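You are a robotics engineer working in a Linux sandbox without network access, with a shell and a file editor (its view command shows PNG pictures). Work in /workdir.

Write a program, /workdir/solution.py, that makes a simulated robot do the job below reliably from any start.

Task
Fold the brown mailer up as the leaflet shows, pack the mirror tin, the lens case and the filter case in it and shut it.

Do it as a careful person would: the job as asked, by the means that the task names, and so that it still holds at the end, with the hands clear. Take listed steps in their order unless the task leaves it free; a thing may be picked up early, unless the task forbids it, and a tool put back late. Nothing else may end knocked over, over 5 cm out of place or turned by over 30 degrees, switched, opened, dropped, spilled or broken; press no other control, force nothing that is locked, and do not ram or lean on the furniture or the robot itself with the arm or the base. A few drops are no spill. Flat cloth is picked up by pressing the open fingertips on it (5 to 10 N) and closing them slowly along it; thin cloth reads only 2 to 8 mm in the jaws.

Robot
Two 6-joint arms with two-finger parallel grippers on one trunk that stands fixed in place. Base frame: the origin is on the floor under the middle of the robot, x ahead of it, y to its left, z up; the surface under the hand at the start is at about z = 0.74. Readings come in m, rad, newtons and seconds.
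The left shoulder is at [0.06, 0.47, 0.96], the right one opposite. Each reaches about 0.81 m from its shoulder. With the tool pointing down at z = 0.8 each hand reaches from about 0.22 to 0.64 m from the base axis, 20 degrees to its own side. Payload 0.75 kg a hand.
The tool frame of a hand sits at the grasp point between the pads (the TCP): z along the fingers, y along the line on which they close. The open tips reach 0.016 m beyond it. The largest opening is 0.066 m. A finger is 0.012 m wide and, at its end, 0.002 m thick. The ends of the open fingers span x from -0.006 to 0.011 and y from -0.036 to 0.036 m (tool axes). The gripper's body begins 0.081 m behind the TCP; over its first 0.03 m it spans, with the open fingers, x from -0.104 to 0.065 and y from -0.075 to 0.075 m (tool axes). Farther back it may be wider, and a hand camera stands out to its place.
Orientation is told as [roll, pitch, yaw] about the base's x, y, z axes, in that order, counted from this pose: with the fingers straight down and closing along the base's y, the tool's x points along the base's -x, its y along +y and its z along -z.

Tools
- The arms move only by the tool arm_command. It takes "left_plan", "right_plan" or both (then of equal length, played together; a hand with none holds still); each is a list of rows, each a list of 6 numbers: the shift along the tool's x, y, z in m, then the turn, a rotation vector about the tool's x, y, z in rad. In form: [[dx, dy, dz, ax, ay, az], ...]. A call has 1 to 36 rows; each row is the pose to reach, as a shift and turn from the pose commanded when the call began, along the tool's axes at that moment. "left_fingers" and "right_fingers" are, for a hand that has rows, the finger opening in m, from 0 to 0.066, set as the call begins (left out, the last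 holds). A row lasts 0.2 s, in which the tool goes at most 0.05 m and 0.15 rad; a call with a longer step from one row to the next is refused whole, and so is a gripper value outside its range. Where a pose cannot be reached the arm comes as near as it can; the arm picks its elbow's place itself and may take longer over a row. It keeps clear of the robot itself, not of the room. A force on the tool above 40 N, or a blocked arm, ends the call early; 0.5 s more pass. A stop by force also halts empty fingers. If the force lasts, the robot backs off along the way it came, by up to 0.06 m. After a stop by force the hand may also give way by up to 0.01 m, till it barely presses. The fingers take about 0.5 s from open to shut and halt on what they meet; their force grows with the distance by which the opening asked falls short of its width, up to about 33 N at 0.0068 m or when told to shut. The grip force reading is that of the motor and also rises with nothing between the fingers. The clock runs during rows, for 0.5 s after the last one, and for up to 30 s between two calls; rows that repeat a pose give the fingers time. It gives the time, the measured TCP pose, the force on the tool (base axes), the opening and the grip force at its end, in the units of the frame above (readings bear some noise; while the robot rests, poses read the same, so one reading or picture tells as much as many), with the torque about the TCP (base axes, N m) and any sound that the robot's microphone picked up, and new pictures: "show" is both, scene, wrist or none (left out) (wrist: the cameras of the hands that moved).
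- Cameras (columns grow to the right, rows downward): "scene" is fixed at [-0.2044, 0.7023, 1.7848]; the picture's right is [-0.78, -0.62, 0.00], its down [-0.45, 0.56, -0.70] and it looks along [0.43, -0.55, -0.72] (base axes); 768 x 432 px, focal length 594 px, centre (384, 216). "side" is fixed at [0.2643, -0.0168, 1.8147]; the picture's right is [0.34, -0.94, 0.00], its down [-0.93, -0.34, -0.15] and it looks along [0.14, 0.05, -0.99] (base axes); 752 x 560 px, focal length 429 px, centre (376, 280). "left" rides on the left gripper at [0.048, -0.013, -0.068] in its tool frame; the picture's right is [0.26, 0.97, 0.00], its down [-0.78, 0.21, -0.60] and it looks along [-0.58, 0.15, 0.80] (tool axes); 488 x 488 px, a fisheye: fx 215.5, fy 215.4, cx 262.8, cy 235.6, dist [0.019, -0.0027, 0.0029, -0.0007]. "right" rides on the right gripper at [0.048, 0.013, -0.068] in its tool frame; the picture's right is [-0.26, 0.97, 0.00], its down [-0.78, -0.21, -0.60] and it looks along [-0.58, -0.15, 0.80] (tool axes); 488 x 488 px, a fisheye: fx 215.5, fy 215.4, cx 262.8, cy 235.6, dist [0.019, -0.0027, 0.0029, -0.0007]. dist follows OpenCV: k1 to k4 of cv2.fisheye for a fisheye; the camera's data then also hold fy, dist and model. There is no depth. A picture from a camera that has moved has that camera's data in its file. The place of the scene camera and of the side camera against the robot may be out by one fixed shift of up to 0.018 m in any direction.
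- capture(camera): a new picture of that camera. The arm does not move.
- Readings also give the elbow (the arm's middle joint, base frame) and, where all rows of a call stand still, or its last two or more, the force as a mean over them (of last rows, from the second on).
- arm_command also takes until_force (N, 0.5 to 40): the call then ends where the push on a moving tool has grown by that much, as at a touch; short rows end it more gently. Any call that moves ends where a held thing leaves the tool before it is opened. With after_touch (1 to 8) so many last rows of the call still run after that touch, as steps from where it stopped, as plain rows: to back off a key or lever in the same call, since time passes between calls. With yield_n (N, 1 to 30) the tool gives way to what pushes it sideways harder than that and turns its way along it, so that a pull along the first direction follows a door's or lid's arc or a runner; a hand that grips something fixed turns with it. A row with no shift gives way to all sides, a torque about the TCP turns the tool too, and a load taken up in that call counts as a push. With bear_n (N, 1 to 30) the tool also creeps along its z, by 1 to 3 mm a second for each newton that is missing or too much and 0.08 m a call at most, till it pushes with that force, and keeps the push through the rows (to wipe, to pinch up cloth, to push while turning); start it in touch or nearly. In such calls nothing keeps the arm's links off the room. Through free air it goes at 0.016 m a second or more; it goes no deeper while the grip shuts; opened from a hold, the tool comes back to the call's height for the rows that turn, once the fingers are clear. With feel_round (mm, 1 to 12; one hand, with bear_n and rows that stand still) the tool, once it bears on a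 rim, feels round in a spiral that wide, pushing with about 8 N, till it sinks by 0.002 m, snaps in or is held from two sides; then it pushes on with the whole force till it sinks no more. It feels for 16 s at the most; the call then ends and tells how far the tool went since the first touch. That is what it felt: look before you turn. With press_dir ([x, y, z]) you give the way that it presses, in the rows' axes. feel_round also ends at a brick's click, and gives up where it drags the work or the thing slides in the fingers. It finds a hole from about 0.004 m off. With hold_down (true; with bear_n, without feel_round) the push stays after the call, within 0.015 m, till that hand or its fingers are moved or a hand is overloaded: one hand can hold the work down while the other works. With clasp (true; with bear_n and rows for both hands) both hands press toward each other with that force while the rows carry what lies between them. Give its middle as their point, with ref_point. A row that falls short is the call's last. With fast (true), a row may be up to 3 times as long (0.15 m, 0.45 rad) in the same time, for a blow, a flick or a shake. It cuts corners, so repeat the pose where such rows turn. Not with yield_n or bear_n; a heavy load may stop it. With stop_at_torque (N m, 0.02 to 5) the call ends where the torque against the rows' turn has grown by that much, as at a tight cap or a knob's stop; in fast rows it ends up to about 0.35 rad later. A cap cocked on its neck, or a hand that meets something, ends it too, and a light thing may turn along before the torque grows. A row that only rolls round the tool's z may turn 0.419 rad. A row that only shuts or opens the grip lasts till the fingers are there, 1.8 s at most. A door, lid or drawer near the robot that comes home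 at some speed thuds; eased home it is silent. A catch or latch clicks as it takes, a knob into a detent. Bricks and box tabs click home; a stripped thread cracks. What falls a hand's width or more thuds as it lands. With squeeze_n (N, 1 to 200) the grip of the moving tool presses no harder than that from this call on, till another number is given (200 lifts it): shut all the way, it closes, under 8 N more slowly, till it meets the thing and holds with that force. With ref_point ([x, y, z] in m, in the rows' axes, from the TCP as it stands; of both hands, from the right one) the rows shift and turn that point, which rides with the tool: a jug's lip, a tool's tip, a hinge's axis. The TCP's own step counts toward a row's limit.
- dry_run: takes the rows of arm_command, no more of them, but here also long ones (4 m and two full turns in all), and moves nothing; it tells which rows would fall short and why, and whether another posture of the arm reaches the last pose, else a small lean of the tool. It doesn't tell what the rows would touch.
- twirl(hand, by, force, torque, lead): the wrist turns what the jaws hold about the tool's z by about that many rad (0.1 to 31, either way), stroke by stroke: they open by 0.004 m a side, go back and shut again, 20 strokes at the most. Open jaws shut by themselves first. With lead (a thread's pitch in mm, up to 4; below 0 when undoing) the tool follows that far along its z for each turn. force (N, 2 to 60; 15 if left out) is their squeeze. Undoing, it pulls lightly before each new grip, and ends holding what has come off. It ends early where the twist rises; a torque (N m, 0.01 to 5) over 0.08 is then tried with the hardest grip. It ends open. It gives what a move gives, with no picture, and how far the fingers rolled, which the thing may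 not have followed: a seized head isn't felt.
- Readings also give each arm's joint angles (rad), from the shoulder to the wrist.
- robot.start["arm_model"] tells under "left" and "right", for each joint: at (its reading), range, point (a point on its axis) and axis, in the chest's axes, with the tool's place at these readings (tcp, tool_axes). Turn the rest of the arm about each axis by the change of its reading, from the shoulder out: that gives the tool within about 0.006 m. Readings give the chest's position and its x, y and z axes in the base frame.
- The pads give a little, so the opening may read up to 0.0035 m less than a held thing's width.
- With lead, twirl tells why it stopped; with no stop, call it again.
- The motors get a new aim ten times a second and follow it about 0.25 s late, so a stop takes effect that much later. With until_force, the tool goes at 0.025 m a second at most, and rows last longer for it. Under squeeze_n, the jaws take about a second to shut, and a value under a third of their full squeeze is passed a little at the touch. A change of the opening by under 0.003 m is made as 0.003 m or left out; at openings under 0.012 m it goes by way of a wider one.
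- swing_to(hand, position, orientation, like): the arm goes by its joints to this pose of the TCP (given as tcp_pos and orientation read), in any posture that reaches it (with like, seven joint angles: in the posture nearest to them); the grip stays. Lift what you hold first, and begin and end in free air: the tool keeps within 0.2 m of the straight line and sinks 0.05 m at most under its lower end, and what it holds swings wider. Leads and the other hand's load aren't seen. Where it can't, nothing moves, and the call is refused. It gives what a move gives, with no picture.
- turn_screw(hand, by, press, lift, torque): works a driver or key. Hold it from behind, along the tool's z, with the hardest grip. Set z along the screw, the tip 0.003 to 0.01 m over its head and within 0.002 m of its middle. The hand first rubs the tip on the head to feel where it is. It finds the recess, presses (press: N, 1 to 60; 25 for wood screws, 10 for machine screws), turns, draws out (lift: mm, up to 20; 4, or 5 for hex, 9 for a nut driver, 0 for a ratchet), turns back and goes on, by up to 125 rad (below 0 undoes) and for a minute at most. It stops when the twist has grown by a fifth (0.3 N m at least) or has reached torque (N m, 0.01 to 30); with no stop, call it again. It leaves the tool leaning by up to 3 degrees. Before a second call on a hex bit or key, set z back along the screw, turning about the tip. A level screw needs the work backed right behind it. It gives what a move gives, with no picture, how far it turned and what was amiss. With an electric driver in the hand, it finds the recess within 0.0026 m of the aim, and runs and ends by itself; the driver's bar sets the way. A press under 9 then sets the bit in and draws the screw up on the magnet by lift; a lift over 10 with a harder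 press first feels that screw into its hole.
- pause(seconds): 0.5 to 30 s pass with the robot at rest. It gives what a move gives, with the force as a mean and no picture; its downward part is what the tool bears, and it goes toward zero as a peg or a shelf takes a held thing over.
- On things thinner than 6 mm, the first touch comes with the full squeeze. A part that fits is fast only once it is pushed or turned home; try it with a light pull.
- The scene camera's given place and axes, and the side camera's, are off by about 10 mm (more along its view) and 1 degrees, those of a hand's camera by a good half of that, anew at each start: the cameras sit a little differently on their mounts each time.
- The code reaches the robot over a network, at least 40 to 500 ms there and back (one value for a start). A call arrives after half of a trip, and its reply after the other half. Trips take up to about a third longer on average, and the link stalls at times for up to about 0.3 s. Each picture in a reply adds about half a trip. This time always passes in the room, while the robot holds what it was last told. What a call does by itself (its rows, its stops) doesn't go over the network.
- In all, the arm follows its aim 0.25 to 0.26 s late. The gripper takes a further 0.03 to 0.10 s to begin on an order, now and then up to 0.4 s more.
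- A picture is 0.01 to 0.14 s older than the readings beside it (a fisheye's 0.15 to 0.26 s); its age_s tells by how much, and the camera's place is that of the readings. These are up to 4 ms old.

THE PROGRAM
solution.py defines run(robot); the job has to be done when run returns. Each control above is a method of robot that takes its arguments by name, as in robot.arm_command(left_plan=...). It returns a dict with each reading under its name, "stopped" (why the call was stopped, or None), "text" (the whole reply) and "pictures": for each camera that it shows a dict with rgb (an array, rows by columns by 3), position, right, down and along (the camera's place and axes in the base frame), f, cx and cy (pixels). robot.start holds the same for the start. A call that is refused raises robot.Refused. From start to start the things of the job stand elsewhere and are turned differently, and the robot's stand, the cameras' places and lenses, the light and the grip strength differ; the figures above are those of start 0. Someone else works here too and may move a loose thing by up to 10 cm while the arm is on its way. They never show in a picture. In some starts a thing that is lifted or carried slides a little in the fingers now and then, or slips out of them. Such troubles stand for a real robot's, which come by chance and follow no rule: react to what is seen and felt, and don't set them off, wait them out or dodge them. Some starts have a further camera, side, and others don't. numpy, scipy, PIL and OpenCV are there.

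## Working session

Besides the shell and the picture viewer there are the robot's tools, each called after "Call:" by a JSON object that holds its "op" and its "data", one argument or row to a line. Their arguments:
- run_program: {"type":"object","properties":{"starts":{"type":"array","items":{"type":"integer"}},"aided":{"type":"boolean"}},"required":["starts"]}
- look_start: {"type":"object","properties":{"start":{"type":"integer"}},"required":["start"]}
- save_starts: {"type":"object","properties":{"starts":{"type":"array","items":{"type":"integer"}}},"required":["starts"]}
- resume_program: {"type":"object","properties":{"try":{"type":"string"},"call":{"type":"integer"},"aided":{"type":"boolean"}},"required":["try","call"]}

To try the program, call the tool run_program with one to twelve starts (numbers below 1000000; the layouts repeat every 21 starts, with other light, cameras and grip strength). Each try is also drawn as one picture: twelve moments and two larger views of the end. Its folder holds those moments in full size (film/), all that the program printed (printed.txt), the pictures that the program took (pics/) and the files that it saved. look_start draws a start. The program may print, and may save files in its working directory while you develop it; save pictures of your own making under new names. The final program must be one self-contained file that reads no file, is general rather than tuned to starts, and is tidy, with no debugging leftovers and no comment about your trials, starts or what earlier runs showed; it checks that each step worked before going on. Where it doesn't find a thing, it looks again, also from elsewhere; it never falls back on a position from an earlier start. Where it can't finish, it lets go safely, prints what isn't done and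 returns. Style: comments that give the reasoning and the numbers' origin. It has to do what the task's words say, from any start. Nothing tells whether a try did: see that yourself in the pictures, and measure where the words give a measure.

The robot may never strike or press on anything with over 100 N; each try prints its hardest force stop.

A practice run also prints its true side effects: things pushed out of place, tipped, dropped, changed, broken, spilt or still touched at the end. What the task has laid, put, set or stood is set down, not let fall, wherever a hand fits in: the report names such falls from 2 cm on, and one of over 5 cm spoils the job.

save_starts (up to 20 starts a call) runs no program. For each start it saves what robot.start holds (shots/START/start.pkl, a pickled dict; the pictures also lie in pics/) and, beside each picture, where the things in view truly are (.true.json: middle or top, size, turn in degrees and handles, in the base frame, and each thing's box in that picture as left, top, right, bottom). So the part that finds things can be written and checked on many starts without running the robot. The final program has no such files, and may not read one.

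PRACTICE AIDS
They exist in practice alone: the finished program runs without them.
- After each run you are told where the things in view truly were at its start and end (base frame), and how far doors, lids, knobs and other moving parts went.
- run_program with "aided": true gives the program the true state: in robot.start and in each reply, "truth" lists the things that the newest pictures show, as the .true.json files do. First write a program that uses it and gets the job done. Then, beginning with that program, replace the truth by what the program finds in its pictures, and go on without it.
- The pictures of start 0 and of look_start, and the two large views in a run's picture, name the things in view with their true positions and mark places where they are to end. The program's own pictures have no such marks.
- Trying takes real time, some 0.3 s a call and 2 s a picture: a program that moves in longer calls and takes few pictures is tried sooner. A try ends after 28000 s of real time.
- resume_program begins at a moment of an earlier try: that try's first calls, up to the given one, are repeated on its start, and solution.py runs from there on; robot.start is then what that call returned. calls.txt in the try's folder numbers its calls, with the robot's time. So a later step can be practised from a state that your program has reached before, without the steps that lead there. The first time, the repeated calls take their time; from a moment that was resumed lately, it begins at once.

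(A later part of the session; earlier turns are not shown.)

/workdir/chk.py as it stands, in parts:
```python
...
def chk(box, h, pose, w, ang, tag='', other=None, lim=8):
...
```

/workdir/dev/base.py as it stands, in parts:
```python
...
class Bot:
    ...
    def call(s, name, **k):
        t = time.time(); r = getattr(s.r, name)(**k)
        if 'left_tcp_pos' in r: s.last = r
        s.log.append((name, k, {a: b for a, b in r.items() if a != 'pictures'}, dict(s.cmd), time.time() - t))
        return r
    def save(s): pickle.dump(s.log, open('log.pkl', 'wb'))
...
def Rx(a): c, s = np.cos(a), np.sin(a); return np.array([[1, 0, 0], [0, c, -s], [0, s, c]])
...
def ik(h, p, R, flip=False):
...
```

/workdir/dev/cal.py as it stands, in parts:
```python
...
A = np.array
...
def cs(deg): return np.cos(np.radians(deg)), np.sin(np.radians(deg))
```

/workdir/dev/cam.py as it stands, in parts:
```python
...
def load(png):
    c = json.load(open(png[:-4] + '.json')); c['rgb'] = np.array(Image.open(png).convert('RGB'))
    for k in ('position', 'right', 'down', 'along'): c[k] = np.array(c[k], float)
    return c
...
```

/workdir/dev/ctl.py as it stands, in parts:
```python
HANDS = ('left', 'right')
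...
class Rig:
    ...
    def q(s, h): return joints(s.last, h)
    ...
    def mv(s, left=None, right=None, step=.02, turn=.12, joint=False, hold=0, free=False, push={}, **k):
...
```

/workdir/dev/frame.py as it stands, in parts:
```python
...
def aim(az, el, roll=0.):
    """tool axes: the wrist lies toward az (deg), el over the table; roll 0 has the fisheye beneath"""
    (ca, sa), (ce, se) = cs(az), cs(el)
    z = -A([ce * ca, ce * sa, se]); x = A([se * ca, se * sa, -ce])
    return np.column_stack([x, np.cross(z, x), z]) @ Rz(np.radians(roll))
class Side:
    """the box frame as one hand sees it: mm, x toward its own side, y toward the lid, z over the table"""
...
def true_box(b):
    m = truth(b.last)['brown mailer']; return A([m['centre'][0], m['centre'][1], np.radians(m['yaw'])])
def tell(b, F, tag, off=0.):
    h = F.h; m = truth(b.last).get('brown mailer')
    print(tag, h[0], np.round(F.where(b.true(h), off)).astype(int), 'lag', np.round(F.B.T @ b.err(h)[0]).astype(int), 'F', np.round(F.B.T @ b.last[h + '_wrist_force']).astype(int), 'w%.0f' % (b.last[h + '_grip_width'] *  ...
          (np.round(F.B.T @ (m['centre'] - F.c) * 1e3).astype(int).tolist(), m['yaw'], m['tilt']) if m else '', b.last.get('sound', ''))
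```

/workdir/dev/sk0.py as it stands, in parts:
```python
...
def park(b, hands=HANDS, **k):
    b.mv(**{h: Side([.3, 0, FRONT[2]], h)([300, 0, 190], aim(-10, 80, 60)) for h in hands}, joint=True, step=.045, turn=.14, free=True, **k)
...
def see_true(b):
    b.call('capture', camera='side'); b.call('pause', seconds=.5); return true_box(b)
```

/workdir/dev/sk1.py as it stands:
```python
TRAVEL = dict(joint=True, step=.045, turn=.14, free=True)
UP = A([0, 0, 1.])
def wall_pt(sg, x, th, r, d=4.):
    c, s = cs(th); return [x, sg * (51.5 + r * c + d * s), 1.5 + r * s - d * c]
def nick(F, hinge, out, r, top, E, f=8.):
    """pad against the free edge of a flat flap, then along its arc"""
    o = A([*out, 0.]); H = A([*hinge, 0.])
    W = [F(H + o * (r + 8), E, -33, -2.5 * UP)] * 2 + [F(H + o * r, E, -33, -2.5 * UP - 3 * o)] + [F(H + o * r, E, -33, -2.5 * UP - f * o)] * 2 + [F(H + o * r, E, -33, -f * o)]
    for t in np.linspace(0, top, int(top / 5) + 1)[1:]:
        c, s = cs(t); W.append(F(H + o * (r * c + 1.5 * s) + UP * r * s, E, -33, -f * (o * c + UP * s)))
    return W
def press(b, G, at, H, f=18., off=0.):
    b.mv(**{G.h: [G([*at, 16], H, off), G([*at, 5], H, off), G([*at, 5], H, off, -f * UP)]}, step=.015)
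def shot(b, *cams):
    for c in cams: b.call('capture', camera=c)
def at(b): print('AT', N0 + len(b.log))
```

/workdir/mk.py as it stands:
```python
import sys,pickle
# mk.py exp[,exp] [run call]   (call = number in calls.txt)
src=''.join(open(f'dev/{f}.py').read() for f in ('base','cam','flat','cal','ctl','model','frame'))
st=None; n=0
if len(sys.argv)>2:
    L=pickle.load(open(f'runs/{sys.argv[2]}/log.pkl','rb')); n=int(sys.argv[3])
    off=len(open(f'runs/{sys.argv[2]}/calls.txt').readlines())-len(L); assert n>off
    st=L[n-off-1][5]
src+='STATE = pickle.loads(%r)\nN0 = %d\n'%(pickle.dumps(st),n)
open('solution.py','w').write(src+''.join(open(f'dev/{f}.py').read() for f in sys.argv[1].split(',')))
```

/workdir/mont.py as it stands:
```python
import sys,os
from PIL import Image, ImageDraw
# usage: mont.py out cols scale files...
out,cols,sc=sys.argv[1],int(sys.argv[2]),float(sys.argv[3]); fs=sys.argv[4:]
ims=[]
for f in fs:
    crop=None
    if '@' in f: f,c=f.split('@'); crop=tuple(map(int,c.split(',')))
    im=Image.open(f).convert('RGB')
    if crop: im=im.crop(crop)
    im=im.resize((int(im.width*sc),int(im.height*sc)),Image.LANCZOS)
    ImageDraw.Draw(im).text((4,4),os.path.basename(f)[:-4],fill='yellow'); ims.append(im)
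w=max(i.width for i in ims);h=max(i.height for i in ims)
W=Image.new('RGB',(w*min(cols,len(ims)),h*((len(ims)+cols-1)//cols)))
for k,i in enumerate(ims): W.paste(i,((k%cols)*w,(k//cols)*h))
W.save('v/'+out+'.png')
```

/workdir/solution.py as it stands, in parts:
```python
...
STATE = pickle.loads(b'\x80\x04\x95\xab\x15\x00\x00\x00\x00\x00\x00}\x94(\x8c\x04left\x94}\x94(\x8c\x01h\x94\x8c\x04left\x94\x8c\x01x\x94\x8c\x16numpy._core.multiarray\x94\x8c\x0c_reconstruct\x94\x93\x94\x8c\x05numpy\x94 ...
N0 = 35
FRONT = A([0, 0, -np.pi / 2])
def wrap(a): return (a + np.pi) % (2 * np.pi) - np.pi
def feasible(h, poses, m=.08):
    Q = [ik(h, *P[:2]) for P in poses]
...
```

View /workdir/v/a.png

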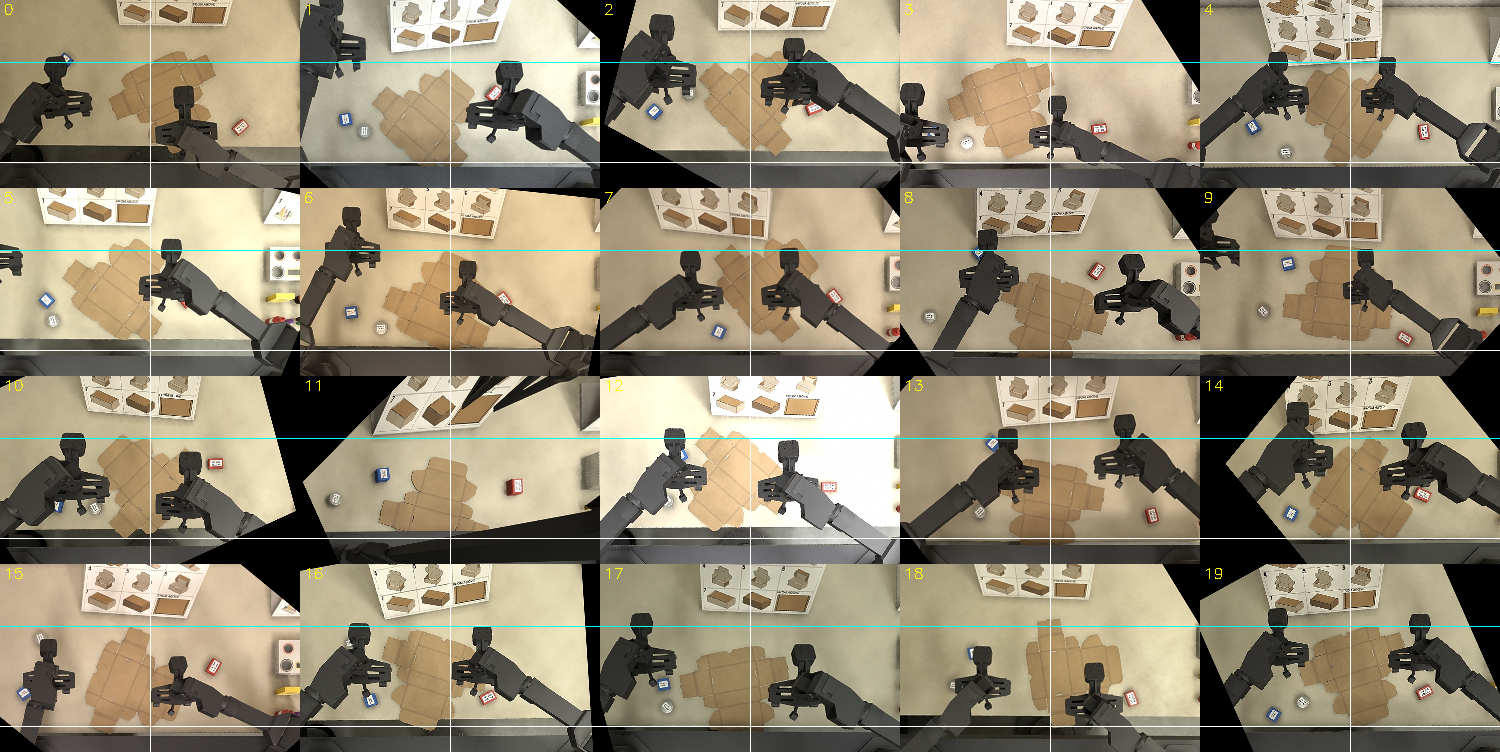

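```bash
cd /workdir && cat > t17.py <<'EOF'
exec(open('chk.py').read()); exec(open('dev/sk1.py').read())
box=[.32,0,-np.pi/2]; F=Side(box,'right'); G=Side(box,'left')
H=G([146,10,5],aim(0,55,0))
for t,el,k in ((45,8,36),(70,6,56),(90,0,75),(110,-10,92),(130,-18,105),(145,-22,112)):
    ang=dict(back=t-4,lid=8,wingR=16); P=F(wall_pt(1,72,t,115,0),Rx(np.radians(k))@aim(0,el,90),-33)
    chk(box,'right',P,66,ang,t,(H,66)); chk(box,'left',H,66,ang,'  hold')
EOF
python3 t17.py
```

```text
45 [ 0.5  0.8  1.8  2.   1.2 -1.7] f-/lid -1@8, f-/wingR -1@14, hands 197
  hold [ 0.6  0.5  2.1  1.4  0.5 -2.2] f+/table 2, f+/innerL 5@6, f-/table 2, f-/innerL 5@6
70 [ 0.5  0.7  2.   2.1  1.3 -2.2] f-/lid -1@2, f-/wingR -1@14, hands 190
  hold [ 0.6  0.5  2.1  1.4  0.5 -2.2] f+/table 2, f+/innerL 5@6, f-/table 2, f-/innerL 5@6
90 [ 0.6  0.7  2.1  2.1  1.4 -2.6] f-/lid -1@2, f-/wingR -1@12, hands 198
  hold [ 0.6  0.5  2.1  1.4  0.5 -2.2] f+/table 2, f+/bearL 7@2, f+/innerL 5@6, f-/table 2, f-/innerL 5@6
110 [ 0.6  0.7  2.1  2.   1.5 -2.9] f-/lid -1@0, f-/wingR -1@12, hands 202
  hold [ 0.6  0.5  2.1  1.4  0.5 -2.2] f+/table 2, f+/bearL 6@-0, f+/innerL 5@6, f-/table 2, f-/innerL 5@6
130 [0.6 0.8 2.1 1.8 1.4 3.1] f-/lid -1@-0, f-/wingR -1@12, hands 207
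  hold [ 0.6  0.5  2.1  1.4  0.5 -2.2] f+/table 2, f+/bearL 5@-0, f+/innerL 5@6, f-/table 2, f-/innerL 5@6
145 [0.6 0.8 2.1 1.8 1.4 3. ] f-/lid -1@-0, f-/wingR -0@12, fish/table 1, fish/topR 4@78, hands 217
  hold [ 0.6  0.5  2.1  1.4  0.5 -2.2] f+/table 2, f+/bearL 5@-0, f+/innerL 5@6, f-/table 2, f-/innerL 5@6
```

```bash
cd /workdir && cat > t17.py <<'EOF'
exec(open('chk.py').read()); exec(open('dev/sk1.py').read())
box=[.32,0,-np.pi/2]; F=Side(box,'right'); G=Side(box,'left')
H=G([146,10,5],aim(0,55,0))
for t,el,k in ((110,-8,85),(130,-14,92),(145,-20,95),(155,-24,95)):
    ang=dict(back=t-6,lid=8,wingR=16); P=F(wall_pt(1,72,t,115,0),Rx(np.radians(k))@aim(0,el,90),-33)
    chk(box,'right',P,66,ang,t,(H,66))
EOF
python3 t17.py
cat > dev/e.py <<'EOF'
LIFT = A([(0, 94, 29, 0), (7, 92, 28, 6), (14, 86, 24, 11), (22, 78, 18, 18), (35, 72, 10, 28), (70, 72, 6, 56), (90, 72, 0, 75), (110, 72, -8, 85), (130, 72, -14, 92), (145, 72, -20, 95), (155, 72, -24, 95)])
def lift_pose(F, t, f=2.):
    x, el, k = (np.interp(t, LIFT[:, 0], LIFT[:, i]) for i in (1, 2, 3)); c, s = cs(t)
    return F(wall_pt(1, x, t, 115, 0), Rx(np.radians(k)) @ aim(0, el, 90), -33, [0, -f * s, f * c])
def run(robot):
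    b = Rig(robot, STATE); see = lambda: see_true(b)
    try:
        box = see(); F = Side(box, 'right'); G = Side(box, 'left'); F.c[2] -= .002
        b.mv(right=[lift_pose(F, t, 0) for t in (80, 65, 50, 40)], step=.015)
        H = aim(0, 55, 0)
        b.mv(left=G([10, 0, 50], aim(-90, 50, 0))); b.mv(left=G([146, 10, 50], H), **TRAVEL); press(b, G, (146, 10), H, 20); tell(b, G, 'hold'); at(b)
        b.mv(right=[lift_pose(F, t) for t in (50, 65, 80, 95)], step=.015); tell(b, F, 'lift', -33)
        for t in (110, 130, 148):
            b.mv(right=[lift_pose(F, t - 8), lift_pose(F, t)], step=.01); tell(b, F, 'lift%d' % t, -33)
        shot(b, 'scene'); b.call('pause', seconds=10); tell(b, F, 'held', -33)
        b.mv(right=[lift_pose(F, t, 0) for t in (135, 120, 105, 90, 75, 65)], step=.015); tell(b, F, 'back', -33)
        P = lift_pose(F, 68, 0); b.mv(right=(P[0] - P[1][:, 2] * .09, P[1])); tell(b, F, 'out', -33)
        b.mv(left=G([146, 10, 90], H)); park(b); see(); tell(b, F, 'end'); at(b)
    finally: b.save()
EOF
python3 mk.py sk0,sk1,e 021_start9 57
```

```text
110 [ 0.6  0.7  2.1  2.   1.5 -2.8] f-/lid -1@2, f-/wingR -1@20, hands 202
130 [ 0.6  0.8  2.2  1.9  1.5 -3. ] f-/lid -1@2, f-/wingR -1@14, hands 207
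145 [ 0.6  0.9  2.1  1.8  1.5 -3.1] f-/lid -1@0, f-/wingR -1@30, fish/table 4, hands 217
155 [ 0.6  0.9  2.1  1.8  1.5 -3.1] f-/lid -1@0, f-/bearR 5@76, f-/wingR -1@20, fish/table -13, hands 218
```

Call:
{"op": "resume_program", "data": {
  "try": "021_start9",
  "call": 57,
  "aided": true
}}

```text
start 9: the program ran to its end; ended at 141 s after 18 calls; force stops 0; side effects: none; picture: runs/022_start9/film.png
truly, at the start (base frame, m): brown mailer middle [0.367, 0.065, 0.741], turned -97.0 degrees; mirror tin middle [0.365, 0.356, 0.748], turned 42.0 degrees; brown mailer inside top [0.371, 0.064, 0.743], turned -97.0 degrees; lens case middle [0.554, 0.258, 0.748], turned -77.0 degrees; filter case middle [0.257, -0.204, 0.748], turned 59.0 degrees; brown mailer right wall top middle [0.349, -0.089, 0.741], turned to -0.0 degrees (shut 90.0, open 0.0); brown mailer right outer wall middle [0.352, -0.057, 0.741], turned to -0.0 degrees (shut 90.0, open 0.0); brown mailer right inner wall middle [0.345, -0.12, 0.741], turned to -0.0 degrees (shut 90.0, open 0.0); brown mailer right front ear middle [0.275, -0.037, 0.741], turned to -0.0 degrees (shut 90.0, open 0.0); brown mailer right back ear middle [0.432, -0.056, 0.741], turned to 0.0 degrees (shut 90.0, open 0.0); brown mailer right lid wing middle [0.513, -0.056, 0.741], turned to 0.0 degrees (shut 90.0, open 0.0); brown mailer front wall middle [0.287, 0.074, 0.741], turned to 0.0 degrees (shut 90.0, open 0.0); brown mailer back wall middle [0.447, 0.055, 0.741], turned to -0.0 degrees (shut 90.0, open 0.0); brown mailer left inner wall middle [0.389, 0.25, 0.741], turned to -0.0 degrees (shut 90.0, open 0.0); brown mailer left wall top middle [0.385, 0.219, 0.741], turned to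 -0.0 degrees (shut 90.0, open 0.0); brown mailer lid middle [0.525, 0.046, 0.741], turned to -0.0 degrees (shut 90.0, open 0.0)
truly, at the end (base frame, m): brown mailer middle [0.317, 0.012, 0.742], turned -91.0 degrees; mirror tin middle [0.365, 0.356, 0.748], turned 42.0 degrees; brown mailer inside top [0.321, 0.011, 0.743], turned -91.0 degrees; lens case middle [0.554, 0.258, 0.748], turned -77.0 degrees; filter case middle [0.362, -0.379, 0.748], turned 21.0 degrees; brown mailer left lid wing middle [0.38, 0.114, 0.849], turned to 0.3 degrees (shut 90.0, open 0.0); brown mailer left inner wall middle [0.32, 0.198, 0.742], turned to 0.0 degrees (shut 90.0, open 0.0); brown mailer right lid wing middle [0.371, -0.092, 0.849], turned to 15.8 degrees (shut 90.0, open 0.0); brown mailer right inner wall middle [0.314, -0.175, 0.742], turned to 0.0 degrees (shut 90.0, open 0.0); brown mailer left wall top middle [0.319, 0.166, 0.742], turned to 1.3 degrees (shut 90.0, open 0.0); brown mailer right wall top middle [0.315, -0.143, 0.742], turned to -0.0 degrees (shut 90.0, open 0.0); brown mailer left back ear middle [0.374, 0.123, 0.769], turned to -1.1 degrees (shut 90.0, open 0.0); brown mailer left outer wall middle [0.319, 0.134, 0.742], turned to -0.0 degrees (shut 90.0, open 0.0); acetone dropper middle [0.265, -0.502, 0.785], turned -90.0 degrees; brown mailer right back ear middle [0.371, -0.102, 0.769], turned to -1.1 degrees (shut 90.0, open 0.0); brown mailer left front ear middle [0.239, 0.125, 0.742], turned to 0.7 degrees (shut 90.0, open 0.0)
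truly, parts that move: brown mailer right wall top turns from 90 (shut) to 0 (open) degrees: -0 at the start, -0 to 0.1 on the way, -0 at the end; brown mailer right outer wall turns from 90 (shut) to 0 (open) degrees: -0 at the start, -0 to 0.2 on the way, -0 at the end; brown mailer right inner wall turns from 90 (shut) to 0 (open) degrees: -0 at the start, -0 to 0.1 on the way, 0 at the end; brown mailer right front ear turns from 90 (shut) to 0 (open) degrees: -0 at the start, -0 to -0 on the way, 0 at the end; brown mailer right back ear turns from 90 (shut) to 0 (open) degrees: 0 at the start, -1.1 to 0.1 on the way, -1.1 at the end; brown mailer right lid wing turns from 90 (shut) to 0 (open) degrees: 0 at the start, 0 to 37.2 on the way, 15.8 at the end; brown mailer front wall turns from 90 (shut) to 0 (open) degrees: 0 at the start, 0 to 0.3 on the way, 0.3 at the end; brown mailer back wall turns from 90 (shut) to 0 (open) degrees: -0 at the start, -0.1 to 89.5 on the way, 82.8 at the end
hold l [145  11   5] lag [-1  1  0] F [ 4 -4 21] w66 bw=41 lwt=1 l=1 rlw=16 ([2, -2, 2], -91.0, 0) 
AT 63
lift r [ 71  43 118] lag [-1  1  1] F [-1  2  2] w66 lfe=1 lwt=1 l=4 rlw=16 ([-2, -2, 4], -91.0, 0) 
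lift110 r [ 70  11 111] lag [-1 -1  1] F [-1  3  2] w66 lfe=1 lwt=1 l=4 rlw=16 ([-2, -2, 4], -91.0, 0) 
lift130 r [ 70 -23  92] lag [-2 -1  2] F [ 2 -1  4] w66 lfe=1 lwt=1 l=4 rlw=16 ([-2, -2, 4], -92.0, 0) 
lift148 r [ 70 -42  67] lag [-2  4  4] F [1 1 6] w66 lbe=-5 lfe=1 lwt=1 l=18 rlw=16 ([-2, -2, 4], -92.0, 0) 
held r [ 70 -43  66] lag [-2  3  2] F [4 0 7] w66 lbe=-9 lfe=1 lwt=1 l=16 rlw=16 ([-2, -2, 3], -92.0, 0) 
back r [ 71 101 107] lag [-1  0  1] F [ 2 -3  2] w66 bw=83 lbe=-1 lfe=1 lwt=1 l=6 rbe=-1 rlw=16 ([-2, -2, 4], -92.0, 0) 
out r [160  88 113] lag [-1  2  0] F [-1  3 -4] w66 bw=83 lbe=-1 lfe=1 lwt=1 rbe=-1 rlw=16 ([-2, -2, 4], -92.0, 0) 
end r [307 -12 193] lag [-1  3  1] F [-1  1 -3] w66 lbe=-1 lfe=1 lwt=1 rbe=-1 rlw=16 ([-5, -3, 4], -91.0, 0) 
AT 75
```

```bash
cd /workdir && python3 mont.py a 2 0.9 $(ls runs/022_start9/pics/*_scene.png | tail -1) $(ls runs/022_start9/film/* | tail -1); ls runs/022_start9/film/; python3 - <<'EOF'
import pickle
L=pickle.load(open('runs/022_start9/log.pkl','rb'))
for l in L:
    t=l[2].get('truth'); 
    if t is not None:
        t=t['things'] if isinstance(t,dict) else t
        print(l[0],len(t),[ (x['now']) for x in t if x['name'].endswith('back wall')], end=' | ')
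EOF
```

```text
00_66s.png
01_71s.png
02_79s.png
03_90s.png
04_96s.png
05_100s.png
06_105s.png
07_111s.png
08_118s.png
09_129s.png
10_136s.png
11_141s.png
capture 16 [89.3] | pause 16 [89.5] | arm_command 16 [42.2] | arm_command 16 [41.7] | arm_command 16 [41.7] | arm_command 16 [41.4] | arm_command 16 [] | arm_command 16 [] | arm_command 16 [] | arm_command 16 [] | capture 16 [] | pause 16 [] | arm_command 16 [82.8] | arm_command 16 [82.8] | arm_command 16 [] | arm_command 16 [] | capture 16 [] | pause 16 [] | 
```

View /workdir/v/a.png

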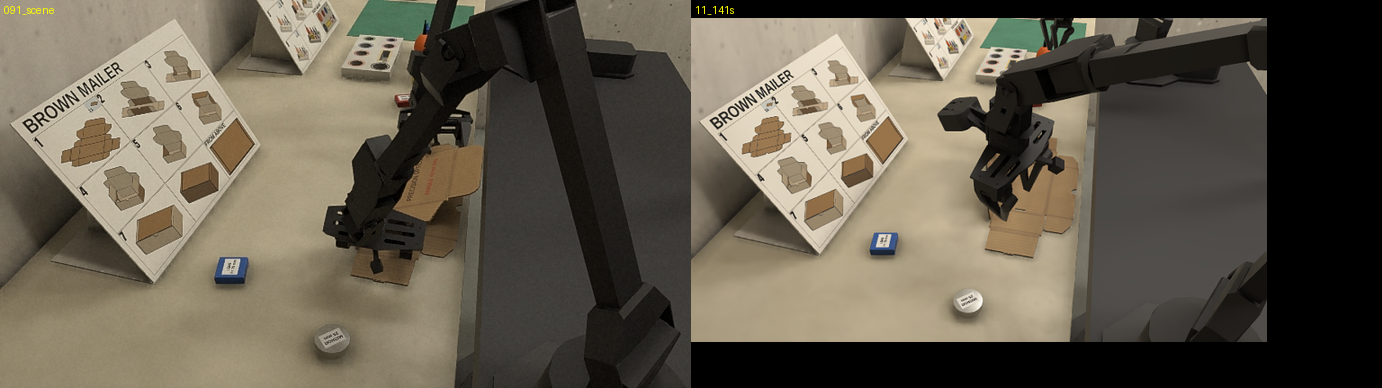

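```bash
cd /workdir
cat >> dev/sk1.py <<'EOF'
LIFT = A([(0, 94, 29, 0), (7, 92, 28, 6), (14, 86, 24, 11), (22, 78, 18, 18), (35, 72, 10, 28), (70, 72, 6, 56), (90, 72, 0, 75), (110, 72, -8, 85), (130, 72, -14, 92), (145, 72, -20, 95), (155, 72, -24, 95)])
def lift_pose(F, t, f=2.):
    x, el, k = (np.interp(t, LIFT[:, 0], LIFT[:, i]) for i in (1, 2, 3)); c, s = cs(t)
    return F(wall_pt(1, x, t, 115, 0), Rx(np.radians(k)) @ aim(0, el, 90), -33, [0, -f * s, f * c])
def shift(b, box, goal):
    H = aim(0, 55, 0); S = lambda u, z, f=0: {h: Side(box + (goal - box) * u, h)([125, 0, z], H, 0, -f * UP) for h in HANDS}
    b.mv(**S(0, 70), left_fingers=0., right_fingers=0., **TRAVEL)
    W = [S(0, 16), S(0, 5), S(0, 5, 7), S(0, 5, 7), S(.5, 5, 7), S(1, 5, 7), S(1, 5, 7), S(1, 5), S(1, 70)]
    b.mv(**{h: [w[h] for w in W] for h in HANDS}, step=.012)
def front_pose(F, t, w, f=0., under=0., out=0., down=0.):
    c, s = cs(t); E = Rx(np.radians(np.interp(t, (95, 170), (5, 25)))) @ aim(0, 55, 0); need = 3. * min(1, t / 15) * (f > 0)
    p = A([-25, -51.5 - (57.7 * c + 1.5 * s) - out, 2.8 + 57.7 * s - under]) if t <= 85 else A(wall_pt(-1, -25, t, 48, 1.5)) + [0, 0, 2.8]
    return F(p, E, w / 2, f * A([0, c, -s]) + (t > 30) * need * A([0, s, c]) - down * UP)
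EOF
cat > t17.py <<'EOF'
exec(open('chk.py').read()); exec(open('dev/sk1.py').read())
box=[.37,0,-np.pi/2]; F=Side(box,'right'); G=Side(box,'left')
H=G([60,-8,5],aim(-15,50,0))
for t,u in ((0,0),(30,0),(60,0)):
    ang=dict(back=83,lid=3,wingR=16,front=t); P=front_pose(F,t,66,0,u)
    chk(box,'right',P,66,ang,t,(H,0)); chk(box,'left',H,0,ang,'  hold')
H=G([149,0,5],aim(0,52,0))
for t,u in ((28,8),(60,9),(85,9),(100,0),(130,0),(160,0),(174,0)):
    ang=dict(back=83,lid=3,wingR=16,front=t); P=front_pose(F,t,25,0,u)
    chk(box,'right',P,25,ang,t,(H,66),lim=6)
chk(box,'left',H,66,ang,'  hold')
EOF
python3 t17.py
```

```text
0 [ 1.   0.7  1.7  1.1  0.3 -1.5] f+/table -0, f-/table 6, hands 40
  hold [ 0.8  0.6  1.9  1.8  0.3 -2.2] f+/table 2, f-/table 2, rail/wingL 5@97
30 [ 1.   0.6  1.7  0.9  0.3 -1.3] f+/front 0@0, hands 36
  hold [ 0.8  0.6  1.9  1.8  0.3 -2.2] f+/table 2, f-/table 2, rail/wingL 5@97
60 [ 1.   0.6  1.7  0.7  0.4 -1.2] f+/front -0@0, hands 38
  hold [ 0.8  0.6  1.9  1.8  0.3 -2.2] f+/table 2, f-/table 2, rail/wingL 5@97
28 [ 1.1  0.6  1.8  1.   0.3 -1.4] f+/front 1@2, f-/front 4@-0, hands 109
60 [ 1.   0.6  1.7  0.8  0.3 -1.3] f+/front 1@4, hands 105
85 [ 1.   0.6  1.7  0.8  0.4 -1.3] f+/front 1@-0, hands 102
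100 [ 1.   0.6  1.6  0.7  0.4 -1.3] f+/front -0@0, hands 102
130 [ 1.   0.7  1.6  0.7  0.3 -1.3] f+/front -0@-0, hands 98
160 [ 1.   0.7  1.7  0.8  0.1 -1.5] f+/front -0@-0, hands 92
174 [ 1.   0.7  1.7  1.8  0.  -2.5] f+/base 4@0, f+/front -1@0, hands 91
  hold [ 0.6  0.6  2.   1.4  0.6 -2.2] f+/table 2, f-/table 2
```

```bash
cd /workdir && cat > t18.py <<'EOF'
exec(open('chk.py').read())
for X0,p in ((.37,(-25,-80,10)),(.37,(0,0,20)),(.37,(90,0,40))):
    F=Side([X0,0,-np.pi/2],'right'); print(X0,p,'az:',list(range(-75,61,15)))
    for el in (25,35,45,55,65,75,90):
        print(el,' '.join('%4.1f'%(q[4]) if (q:=ik('right',*F(p,aim(az,el,0))[:2])) is not None and q[1]<1.2 else '   -' for az in range(-75,61,15)))
EOF
python3 t18.py
```

```text
0.37 (-25, -80, 10) az: [-75, -60, -45, -30, -15, 0, 15, 30, 45, 60]
25  1.0  0.9  0.8  0.8  0.8  0.8  0.9  1.1  1.3    -
35  0.9  0.7  0.6  0.5  0.5  0.6  0.7  0.9  1.2  1.4
45  0.8  0.5  0.4  0.2  0.3  0.4  0.6  0.8  1.1  1.3
55  0.7  0.5  0.3  0.1  0.2  0.4  0.6  0.8  1.0  1.2
65  0.8  0.6  0.5  0.4  0.4  0.5  0.6  0.8  1.0  1.2
75  0.9  0.8  0.7  0.7  0.7  0.7  0.8  0.9  1.0  1.1
90  1.1  1.1  1.1  1.1  1.1  1.1  1.1  1.1  1.1  1.1
0.37 (0, 0, 20) az: [-75, -60, -45, -30, -15, 0, 15, 30, 45, 60]
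25  0.9  0.8  0.7  0.7  0.8  0.8  1.0  1.2    -    -
35  0.8  0.6  0.5  0.4  0.5  0.7  0.8  1.1  1.4    -
45  0.6  0.4  0.2  0.2  0.3  0.5  0.8  1.0  1.3    -
55  0.6  0.4  0.2  0.2  0.3  0.5  0.7  1.0  1.2  1.5
65  0.7  0.6  0.5  0.5  0.5  0.6  0.8  1.0  1.2  1.4
75  0.9  0.8  0.8  0.8  0.8  0.8  0.9  1.0  1.2  1.3
90  1.2  1.2  1.2  1.2  1.2  1.2  1.2  1.2  1.2  1.2
0.37 (90, 0, 40) az: [-75, -60, -45, -30, -15, 0, 15, 30, 45, 60]
25  0.9  0.9  0.9  0.9  0.9  1.0  1.1  1.3  1.5  1.7
35  0.7  0.6  0.6  0.6  0.6  0.8  0.9  1.1  1.4  1.6
45  0.6  0.4  0.3  0.3  0.4  0.6  0.8  1.0  1.2  1.5
55  0.5  0.3  0.1  0.1  0.3  0.5  0.7  0.9  1.1  1.3
65  0.5  0.4  0.3  0.3  0.4  0.6  0.7  0.9  1.1  1.2
75  0.7  0.6  0.6  0.6  0.7  0.7  0.8  0.9  1.0  1.1
90  1.0  1.0  1.0  1.0  1.0  1.0  1.0  1.0  1.0  1.0
```

```bash
cd /workdir && python3 - <<'EOF'
s=open('dev/sk1.py').read(); s=s[:s.index('def front_pose')]
s+='''def front_pose(F, t, f=3., out=0.):
    c, s = cs(t); E = Rx(np.radians(np.interp(t, (95, 170), (8, 25)))) @ aim(0, 75, 0)
    p = A([-35, -51.5 - (57.7 * c + 1.5 * s) - out, 57.7 * s - 8]) if t <= 85 else A(wall_pt(-1, -35, t, 48, 1.5)) + [0, 0, 1.3]
    return F(p, E, 12.5, f * A([0, s, c]) + f * np.interp(t, (55, 80), (1.3, 0)) * A([0, c, -s]))
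'''
s=s.replace("def nick(F, hinge, out, r, top, E, f=8.):","def nick(F, hinge, out, r, top, E, f=8., off=-33, z=0):").replace("H = A([*hinge, 0.])","H = A([*hinge, z])").replace("E, -33, -2.5","E, off, -2.5").replace("E, -33, -f","E, off, -f")
open('dev/sk1.py','w').write(s)
EOF
cat > t17.py <<'EOF'
exec(open('chk.py').read()); exec(open('dev/sk1.py').read())
box=[.37,0,-np.pi/2]; F=Side(box,'right'); G=Side(box,'left')
H=G([30,-8,5],aim(-10,46,0)); W=nick(F,(25,-51.5),(0,-1),57.7,65,Rx(.09)@aim(0,62,0),8,33,2.3)
for t,P in ((0,W[0]),(30,W[12]),(65,W[-1])):
    ang=dict(back=83,lid=3,wingR=16,front=t); 
    chk(box,'right',P,66,ang,t,(H,0)); 
chk(box,'left',H,0,ang,'  hold')
H=G([149,0,5],aim(0,52,0))
for t in (28,60,85,100,130,160,174):
    ang=dict(back=83,lid=3,wingR=16,front=t); P=front_pose(F,t)
    chk(box,'right',P,25,ang,t,(H,66),lim=6)
EOF
python3 t17.py
```

```text
0 [ 1.   0.6  1.9  0.7  0.3 -1.2] f+/table -0, f-/table 6, hands 48
30 [ 1.   0.5  1.8  0.6  0.4 -1.1] f+/front 1@0, hands 42
65 [ 0.9  0.5  1.8  0.5  0.4 -1.1] f+/front -0@0, hands 47
  hold [ 0.8  0.7  1.9  1.8  0.4 -2.2] f+/table 2, f-/table 2, rail/lid 2@97, rail/fearL 7@97, rail/wingL 1@97, fish/fearL 6@78
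28 [ 1.2  0.7  1.4 -0.   0.7 -0.4] f+/front 2@6, f-/front 3@0, hands 72
60 [ 1.1  0.7  1.4 -0.   0.7 -0.4] f+/front 2@8, hands 57
85 [ 1.1  0.7  1.3  0.   0.8 -0.5] f+/front 1@0, hands 46
100 [ 1.1  0.8  1.3 -0.   0.8 -0.5] f+/front -0@-0, hands 43
130 [ 1.1  0.8  1.3 -0.2  0.7 -0.4] f+/front -0@0, hands 35
160 [ 1.1  0.8  1.3 -0.4  0.6 -0.3] f+/front -0@-0, hands 28
174 [ 1.1  0.8  1.4 -0.5  0.6 -0.2] f+/base 4@-0, f+/front -1@-0, hands 31
```

```bash
cd /workdir && cat > dev/e.py <<'EOF'
def run(robot):
    b = Rig(robot, STATE); see = lambda: see_true(b)
    try:
        shift(b, see(), A([.37, 0, -np.pi / 2])); park(b); box = see(); print(box); at(b)
        F = Side(box, 'right'); G = Side(box, 'left'); F.c[2] -= .002
        H = aim(-10, 46, 0); E = Rx(.09) @ aim(0, 62, 0)
        b.mv(left=G([30, -8, 90], H), right=F([25, -119, 110], E, 33), left_fingers=0., right_fingers=.066, **TRAVEL)
        press(b, G, (30, -8), H, 20); b.mv(right=F([25, -119, 15], E, 33), step=.03)
        W = nick(F, (25, -51.5), (0, -1), 57.7, 65, E, 9, 33, 2.3)
        b.mv(right=W[:5], step=.006); tell(b, F, 'in', 33); b.mv(right=W[5:12], step=.006); tell(b, F, 'mid', 33); b.mv(right=W[12:], step=.006, hold=3); tell(b, F, 'top', 33)
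        b.mv(right=[F([25, -100, 50], E, 33), F([25, -115, 50], E, 33)]); tell(b, F, 'off', 33)
        H2 = aim(0, 52, 0)
        b.mv(left=G([50, -8, 40], H)); b.mv(left=G([149, 0, 50], H2), left_fingers=.066, **TRAVEL); press(b, G, (149, 0), H2, 20)
        F = Side(true_box(b), 'right'); F.c[2] -= .002
        P = front_pose(F, 28, 0, 12); b.mv(right=(P[0] + .03 * UP, P[1]), right_fingers=.025, **TRAVEL); b.mv(right=P); at(b)
        for ts in ((28, 36, 45, 55, 65), (75, 85, 95, 105), (118, 130, 142, 155, 165, 174)):
            b.mv(right=[front_pose(F, t) for t in ts], step=.008); tell(b, F, 'push', 12.5)
        shot(b, 'scene'); b.call('pause', seconds=5); tell(b, F, 'held', 12.5)
        b.mv(right=[front_pose(F, t, 0) for t in (160, 145, 130, 115, 100, 85, 70)], step=.012); tell(b, F, 'back', 12.5)
        P = front_pose(F, 70, 0); b.mv(right=(P[0] + .06 * UP, P[1]), left=G([149, 0, 70], H2)); park(b); see(); tell(b, F, 'end'); at(b)
    finally: b.save()
EOF
python3 mk.py sk0,sk1,e 022_start9 75
```

```text
(no output)
```

Call:
{"op": "resume_program", "data": {
  "try": "022_start9",
  "call": 75,
  "aided": true
}}

```text
start 9: the program ran to its end; ended at 198 s after 29 calls; force stops 0; side effects: none; picture: runs/023_start9/film.png
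truly, at the start (base frame, m): brown mailer middle [0.367, 0.065, 0.741], turned -97.0 degrees; mirror tin middle [0.365, 0.356, 0.748], turned 42.0 degrees; brown mailer inside top [0.371, 0.064, 0.743], turned -97.0 degrees; lens case middle [0.554, 0.258, 0.748], turned -77.0 degrees; filter case middle [0.257, -0.204, 0.748], turned 59.0 degrees; brown mailer right wall top middle [0.349, -0.089, 0.741], turned to -0.0 degrees (shut 90.0, open 0.0); brown mailer right outer wall middle [0.352, -0.057, 0.741], turned to -0.0 degrees (shut 90.0, open 0.0); brown mailer right inner wall middle [0.345, -0.12, 0.741], turned to -0.0 degrees (shut 90.0, open 0.0); brown mailer right front ear middle [0.275, -0.037, 0.741], turned to -0.0 degrees (shut 90.0, open 0.0); brown mailer right back ear middle [0.432, -0.056, 0.741], turned to 0.0 degrees (shut 90.0, open 0.0); brown mailer right lid wing middle [0.513, -0.056, 0.741], turned to 0.0 degrees (shut 90.0, open 0.0); brown mailer front wall middle [0.287, 0.074, 0.741], turned to 0.0 degrees (shut 90.0, open 0.0); brown mailer back wall middle [0.447, 0.055, 0.741], turned to -0.0 degrees (shut 90.0, open 0.0); brown mailer left inner wall middle [0.389, 0.25, 0.741], turned to -0.0 degrees (shut 90.0, open 0.0); brown mailer left wall top middle [0.385, 0.219, 0.741], turned to -0.0 degrees (shut 90.0, open 0.0); brown mailer lid middle [0.525, 0.046, 0.741], turned to -0.0 degrees (shut 90.0, open 0.0)
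truly, at the end (base frame, m): brown mailer middle [0.361, 0.013, 0.742], turned -88.0 degrees; mirror tin middle [0.365, 0.356, 0.748], turned 42.0 degrees; brown mailer inside top [0.365, 0.013, 0.743], turned -88.0 degrees; lens case middle [0.554, 0.258, 0.748], turned -77.0 degrees; filter case middle [0.362, -0.379, 0.748], turned 21.0 degrees; brown mailer left inner wall middle [0.355, 0.199, 0.742], turned to 0.0 degrees (shut 90.0, open 0.0); brown mailer left lid wing middle [0.43, 0.118, 0.848], turned to -0.5 degrees (shut 90.0, open 0.0); brown mailer left wall top middle [0.356, 0.167, 0.742], turned to 1.3 degrees (shut 90.0, open 0.0); brown mailer right inner wall middle [0.367, -0.174, 0.742], turned to 0.0 degrees (shut 90.0, open 0.0); brown mailer right lid wing middle [0.431, -0.088, 0.848], turned to 15.8 degrees (shut 90.0, open 0.0); brown mailer left outer wall middle [0.357, 0.135, 0.742], turned to -0.0 degrees (shut 90.0, open 0.0); brown mailer right wall top middle [0.366, -0.142, 0.742], turned to 0.2 degrees (shut 90.0, open 0.0); acetone dropper middle [0.265, -0.502, 0.785], turned -90.0 degrees; brown mailer left back ear middle [0.416, 0.127, 0.768], turned to -1.0 degrees (shut 90.0, open 0.0); brown mailer left front ear middle [0.279, 0.123, 0.742], turned to 0.7 degrees (shut 90.0, open 0.0); brown mailer right front ear middle [0.286, -0.102, 0.742], turned to 0.0 degrees (shut 90.0, open 0.0)
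truly, parts that move: brown mailer right wall top turns from 90 (shut) to 0 (open) degrees: -0 at the start, -0 to 0.3 on the way, 0.2 at the end; brown mailer right outer wall turns from 90 (shut) to 0 (open) degrees: -0 at the start, -0 to 0.3 on the way, 0.1 at the end; brown mailer right inner wall turns from 90 (shut) to 0 (open) degrees: -0 at the start, -0 to -0 on the way, 0 at the end; brown mailer right front ear turns from 90 (shut) to 0 (open) degrees: -0 at the start, -0 to -0 on the way, 0 at the end; brown mailer right back ear turns from 90 (shut) to 0 (open) degrees: 0 at the start, -1.1 to 0.1 on the way, -1 at the end; brown mailer right lid wing turns from 90 (shut) to 0 (open) degrees: 0 at the start, 0 to 16.2 on the way, 15.8 at the end; brown mailer front wall turns from 90 (shut) to 0 (open) degrees: 0 at the start, 0 to 0.3 on the way, 0.1 at the end; brown mailer back wall turns from 90 (shut) to 0 (open) degrees: -0 at the start, -0 to 89.5 on the way, 76.7 at the end
[ 0.364   0.001  -1.5708]
AT 82
in r [  25 -110    3] lag [ 0 -1  1] F [  7 -12   8] w66 bw=80 lbe=-1 lfe=1 lwt=1 l=5 ([1, 1, 3], -90.0, 0) 
mid r [ 30 -91  28] lag [ 6 11 -3] F [ 0 -1 -4] w66 bw=80 lbe=-1 lfe=1 lwt=1 l=5 ([0, 3, 3], -88.0, 0) 
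top r [ 32 -74  46] lag [ 7  3 -9] F [ 1 -2 -1] w66 bw=80 lbe=-1 lfe=1 lwt=1 l=5 rbe=-1 ([0, 3, 3], -88.0, 0) 
off r [  25 -113   51] lag [0 2 0] F [-5  4 -1] w66 bw=80 lbe=-1 lfe=1 lwt=1 l=5 ([0, 3, 3], -88.0, 0) 
AT 94
push r [-32 -69  46] lag [3 8 2] F [ 5 -3  1] w25 bw=77 lbe=-1 lfe=1 lwt=1 l=5 ([0, 0, 4], -89.0, 0) 
push r [-31 -34  50] lag [4 7 1] F [ 6 -3  2] w25 bw=77 lbe=-1 lfe=1 lwt=1 l=5 rlw=16 ([0, 0, 4], -89.0, 0) 
push r [-32  -4   6] lag [ 3  0 -3] F [-1  1  2] w25 bw=77 lbe=-1 lfe=1 lwt=1 l=5 rbe=-1 ([0, 0, 4], -89.0, 0) 
held r [-32  -3   5] lag [ 3  1 -5] F [1 0 7] w25 bw=77 lbe=-1 lfe=1 lwt=1 l=5 rbe=-1 ([1, 0, 3], -89.0, 0) 
back r [-35 -72  47] lag [0 0 0] F [-8  4 -2] w25 bw=77 lbe=-1 lfe=1 lwt=1 l=5 ([1, 0, 4], -89.0, 0) 
end r [309 -69 194] lag [0 0 2] F [-2  4  0] w25 lbe=-1 lfe=1 lwt=1 rlw=16 ([-2, -2, 4], -88.0, 0) 
AT 104
```

```bash
cd /workdir && cat > t17.py <<'EOF'
exec(open('chk.py').read()); exec(open('dev/sk1.py').read())
box=[.364,0,-np.pi/2]; F=Side(box,'right'); G=Side(box,'left')
for el in (90,82):
  H=G([15,-8,5],aim(-10,44,0)); W=nick(F,(22,-51.5),(0,-1),57.7,50,Rx(.09)@aim(0,el,0),8,33,0)
  for t,P in ((0,W[0]),(30,W[12]),(50,W[-1])):
    ang=dict(back=80,lid=3,wingR=16,front=t); 
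    chk(box,'right',P,66,ang,t,(H,0)); 
chk(box,'left',H,0,ang,'  hold')
for el in (90,82):
  H=G([15,-8,5],aim(-10,44,0)); W=nick(F,(22,-51.5),(0,-1),57.7,50,Rx(.09)@aim(0,el,180),8,-33,0)
  for t,P in ((0,W[0]),(30,W[12]),(50,W[-1])):
    ang=dict(back=80,lid=3,wingR=16,front=t); 
    chk(box,'right',P,66,ang,t,(H,0)); 
EOF
python3 t17.py
```

```text
0 [ 1.2  0.8  1.4 -0.1  0.9 -0.4] f+/table -0, f-/table 6, hands 1
30 [ 1.1  0.7  1.4 -0.1  1.  -0.4] f+/front 1@-0, hands 7
50 [ 1.1  0.7  1.4 -0.1  1.  -0.4] f+/front 0@0, hands 5
0 [ 1.1  0.7  1.6 -0.   0.7 -0.4] f+/table -1, f-/table 5, hands 12
30 [ 1.1  0.7  1.5 -0.   0.8 -0.5] f+/front 1@-0, hands 17
50 [ 1.1  0.6  1.5 -0.   0.8 -0.5] f+/front 0@-0, hands 9
  hold [ 0.8  0.7  1.8  1.9  0.4 -2.3] f+/table 1, f-/table 1, rail/lid 7@97, rail/fearL 8@97, rail/wingL 7@97, fish/fearL 7@78
0 [ 1.1  0.8  1.5 -0.1  0.9  2.8] f+/table 6, f-/table -0, hands 7
30 [ 1.1  0.7  1.4 -0.1  1.   2.7] f-/front 1@-0, hands 14
50 [ 1.1  0.7  1.4 -0.1  1.   2.7] f-/front 0@0, hands 4
0 [ 1.1  0.7  1.6 -0.   0.7  2.7] f+/table 5, f-/table -1, hands 20
30 [ 1.1  0.6  1.6 -0.   0.8  2.7] f-/front 1@-0, hands 18
50 [ 1.1  0.6  1.5 -0.   0.8  2.6] f-/front 0@-0, hands 7
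```

```bash
cd /workdir && cat > dev/e.py <<'EOF'
def run(robot):
    b = Rig(robot, STATE); see = lambda: see_true(b)
    try:
        box = see()
        F = Side(box, 'right'); G = Side(box, 'left'); F.c[2] -= .002
        H = aim(-10, 45, 0); E = Rx(.09) @ aim(0, 90, 0)
        b.mv(left=G([25, -8, 90], H), right=F([42, -119, 110], E, 33), left_fingers=0., right_fingers=.066, **TRAVEL)
        press(b, G, (25, -8), H, 22); b.mv(right=F([42, -119, 15], E, 33), step=.03)
        W = nick(F, (42, -51.5), (0, -1), 57.7, 60, E, 9, 33, 0)
        b.mv(right=W[:5], step=.006); tell(b, F, 'in', 33); shot(b, 'right')
        for a, e in ((5, 8), (8, 10), (10, 12), (12, 15), (15, 30)): b.mv(right=W[a:e], step=.006); tell(b, F, 'mid', 33)
        shot(b, 'right'); at(b)
    finally: b.save()
EOF
python3 mk.py sk0,sk1,e 023_start9 82
```

```text
(no output)
```

Call:
{"op": "resume_program", "data": {
  "try": "023_start9",
  "call": 82,
  "aided": true
}}

```text
start 9: the program ran to its end; ended at 172 s after 13 calls; force stops 0; side effects: optics mailer is still touched; picture: runs/024_start9/film.png
truly, at the start (base frame, m): brown mailer middle [0.367, 0.065, 0.741], turned -97.0 degrees; mirror tin middle [0.365, 0.356, 0.748], turned 42.0 degrees; brown mailer inside top [0.371, 0.064, 0.743], turned -97.0 degrees; lens case middle [0.554, 0.258, 0.748], turned -77.0 degrees; filter case middle [0.257, -0.204, 0.748], turned 59.0 degrees; brown mailer right wall top middle [0.349, -0.089, 0.741], turned to -0.0 degrees (shut 90.0, open 0.0); brown mailer right outer wall middle [0.352, -0.057, 0.741], turned to -0.0 degrees (shut 90.0, open 0.0); brown mailer right inner wall middle [0.345, -0.12, 0.741], turned to -0.0 degrees (shut 90.0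, open 0.0); brown mailer right front ear middle [0.275, -0.037, 0.741], turned to -0.0 degrees (shut 90.0, open 0.0); brown mailer right back ear middle [0.432, -0.056, 0.741], turned to 0.0 degrees (shut 90.0, open 0.0); brown mailer right lid wing middle [0.513, -0.056, 0.741], turned to 0.0 degrees (shut 90.0, open 0.0); brown mailer front wall middle [0.287, 0.074, 0.741], turned to 0.0 degrees (shut 90.0, open 0.0); brown mailer back wall middle [0.447, 0.055, 0.741], turned to -0.0 degrees (shut 90.0, open 0.0); brown mailer left inner wall middle [0.389, 0.25, 0.741], turned to -0.0 degrees (shut 90.0, open 0.0); brown mailer left wall top middle [0.385, 0.219, 0.741], turned to -0.0 degrees (shut 90.0, open 0.0); brown mailer lid middle [0.525, 0.046, 0.741], turned to -0.0 degrees (shut 90.0, open 0.0)
truly, at the end (base frame, m): brown mailer middle [0.367, 0.001, 0.741], turned -89.0 degrees; mirror tin middle [0.365, 0.356, 0.748], turned 42.0 degrees; brown mailer inside top [0.371, 0.001, 0.743], turned -89.0 degrees; lens case middle [0.554, 0.258, 0.748], turned -77.0 degrees; filter case middle [0.362, -0.379, 0.748], turned 21.0 degrees; brown mailer back wall middle [0.423, 0.002, 0.77], turned to 80.1 degrees (shut 90.0, open 0.0); brown mailer front wall middle [0.287, 0.0, 0.741], turned to 0.0 degrees (shut 90.0, open 0.0); brown mailer left outer wall middle [0.364, 0.124, 0.742], turned to 0.3 degrees (shut 90.0, open 0.0); brown mailer right front ear middle [0.29, -0.113, 0.742], turned to 0.0 degrees (shut 90.0, open 0.0); brown mailer left back ear middle [0.421, 0.115, 0.769], turned to -1.0 degrees (shut 90.0, open 0.0); brown mailer left front ear middle [0.286, 0.112, 0.742], turned to 0.7 degrees (shut 90.0, open 0.0); brown mailer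 right outer wall middle [0.369, -0.121, 0.742], turned to 0.2 degrees (shut 90.0, open 0.0); brown mailer left wall top middle [0.364, 0.156, 0.742], turned to 0.9 degrees (shut 90.0, open 0.0); brown mailer lid middle [0.433, 0.003, 0.848], turned to 5.0 degrees (shut 90.0, open 0.0); brown mailer right back ear middle [0.425, -0.11, 0.769], turned to -1.0 degrees (shut 90.0, open 0.0); brown mailer right lid wing middle [0.429, -0.1, 0.849], turned to 15.8 degrees (shut 90.0, open 0.0)
truly, parts that move: brown mailer right wall top turns from 90 (shut) to 0 (open) degrees: -0 at the start, -0 to 0.3 on the way, 0.3 at the end; brown mailer right outer wall turns from 90 (shut) to 0 (open) degrees: -0 at the start, -0 to 0.2 on the way, 0.2 at the end; brown mailer right inner wall turns from 90 (shut) to 0 (open) degrees: -0 at the start, -0 to -0 on the way, 0 at the end; brown mailer right front ear turns from 90 (shut) to 0 (open) degrees: -0 at the start, -0 to -0 on the way, 0 at the end; brown mailer right back ear turns from 90 (shut) to 0 (open) degrees: 0 at the start, -1.1 to 0 on the way, -1 at the end; brown mailer right lid wing turns from 90 (shut) to 0 (open) degrees: 0 at the start, 0 to 15.8 on the way, 15.8 at the end; brown mailer front wall turns from 90 (shut) to 0 (open) degrees: 0 at the start, 0 to 4.7 on the way, 0 at the end; brown mailer back wall turns from 90 (shut) to 0 (open) degrees: -0 at the start, -0 to 80.3 on the way, 80.1 at the end
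in r [  43 -110    1] lag [ 1 -1  1] F [  8 -12   5] w66 bw=80 lbe=-1 lfe=1 lwt=1 l=5 ([0, 1, 3], -90.0, 0) 
mid r [  44 -109    5] lag [ 2  0 -5] F [ 0 -7 -5] w66 bw=80 fw=5 lbe=-1 lfe=1 lwt=1 l=5 ([0, 2, 3], -90.0, 0) 
mid r [  46 -105   14] lag [ 4  1 -6] F [ 0 -2 -3] w66 bw=80 lbe=-1 lfe=1 lwt=1 l=5 ([0, 3, 3], -89.0, 0) 
mid r [ 48 -91  26] lag [ 7 11 -3] F [ 1  0 -3] w66 bw=80 lbe=-1 lfe=1 lwt=1 l=5 ([0, 3, 3], -89.0, 0) 
mid r [ 48 -86  35] lag [ 6  7 -6] F [ 1  0 -3] w66 bw=80 lbe=-1 lfe=1 lwt=1 l=5 rbe=-1 ([0, 3, 3], -89.0, 0) 
mid r [ 48 -80  44] lag [ 6  2 -6] F [ 5 -4 -1] w66 bw=80 lbe=-1 lfe=1 lwt=1 l=5 rbe=-1 rlw=16 ([0, 3, 3], -89.0, 0) 
AT 95
```

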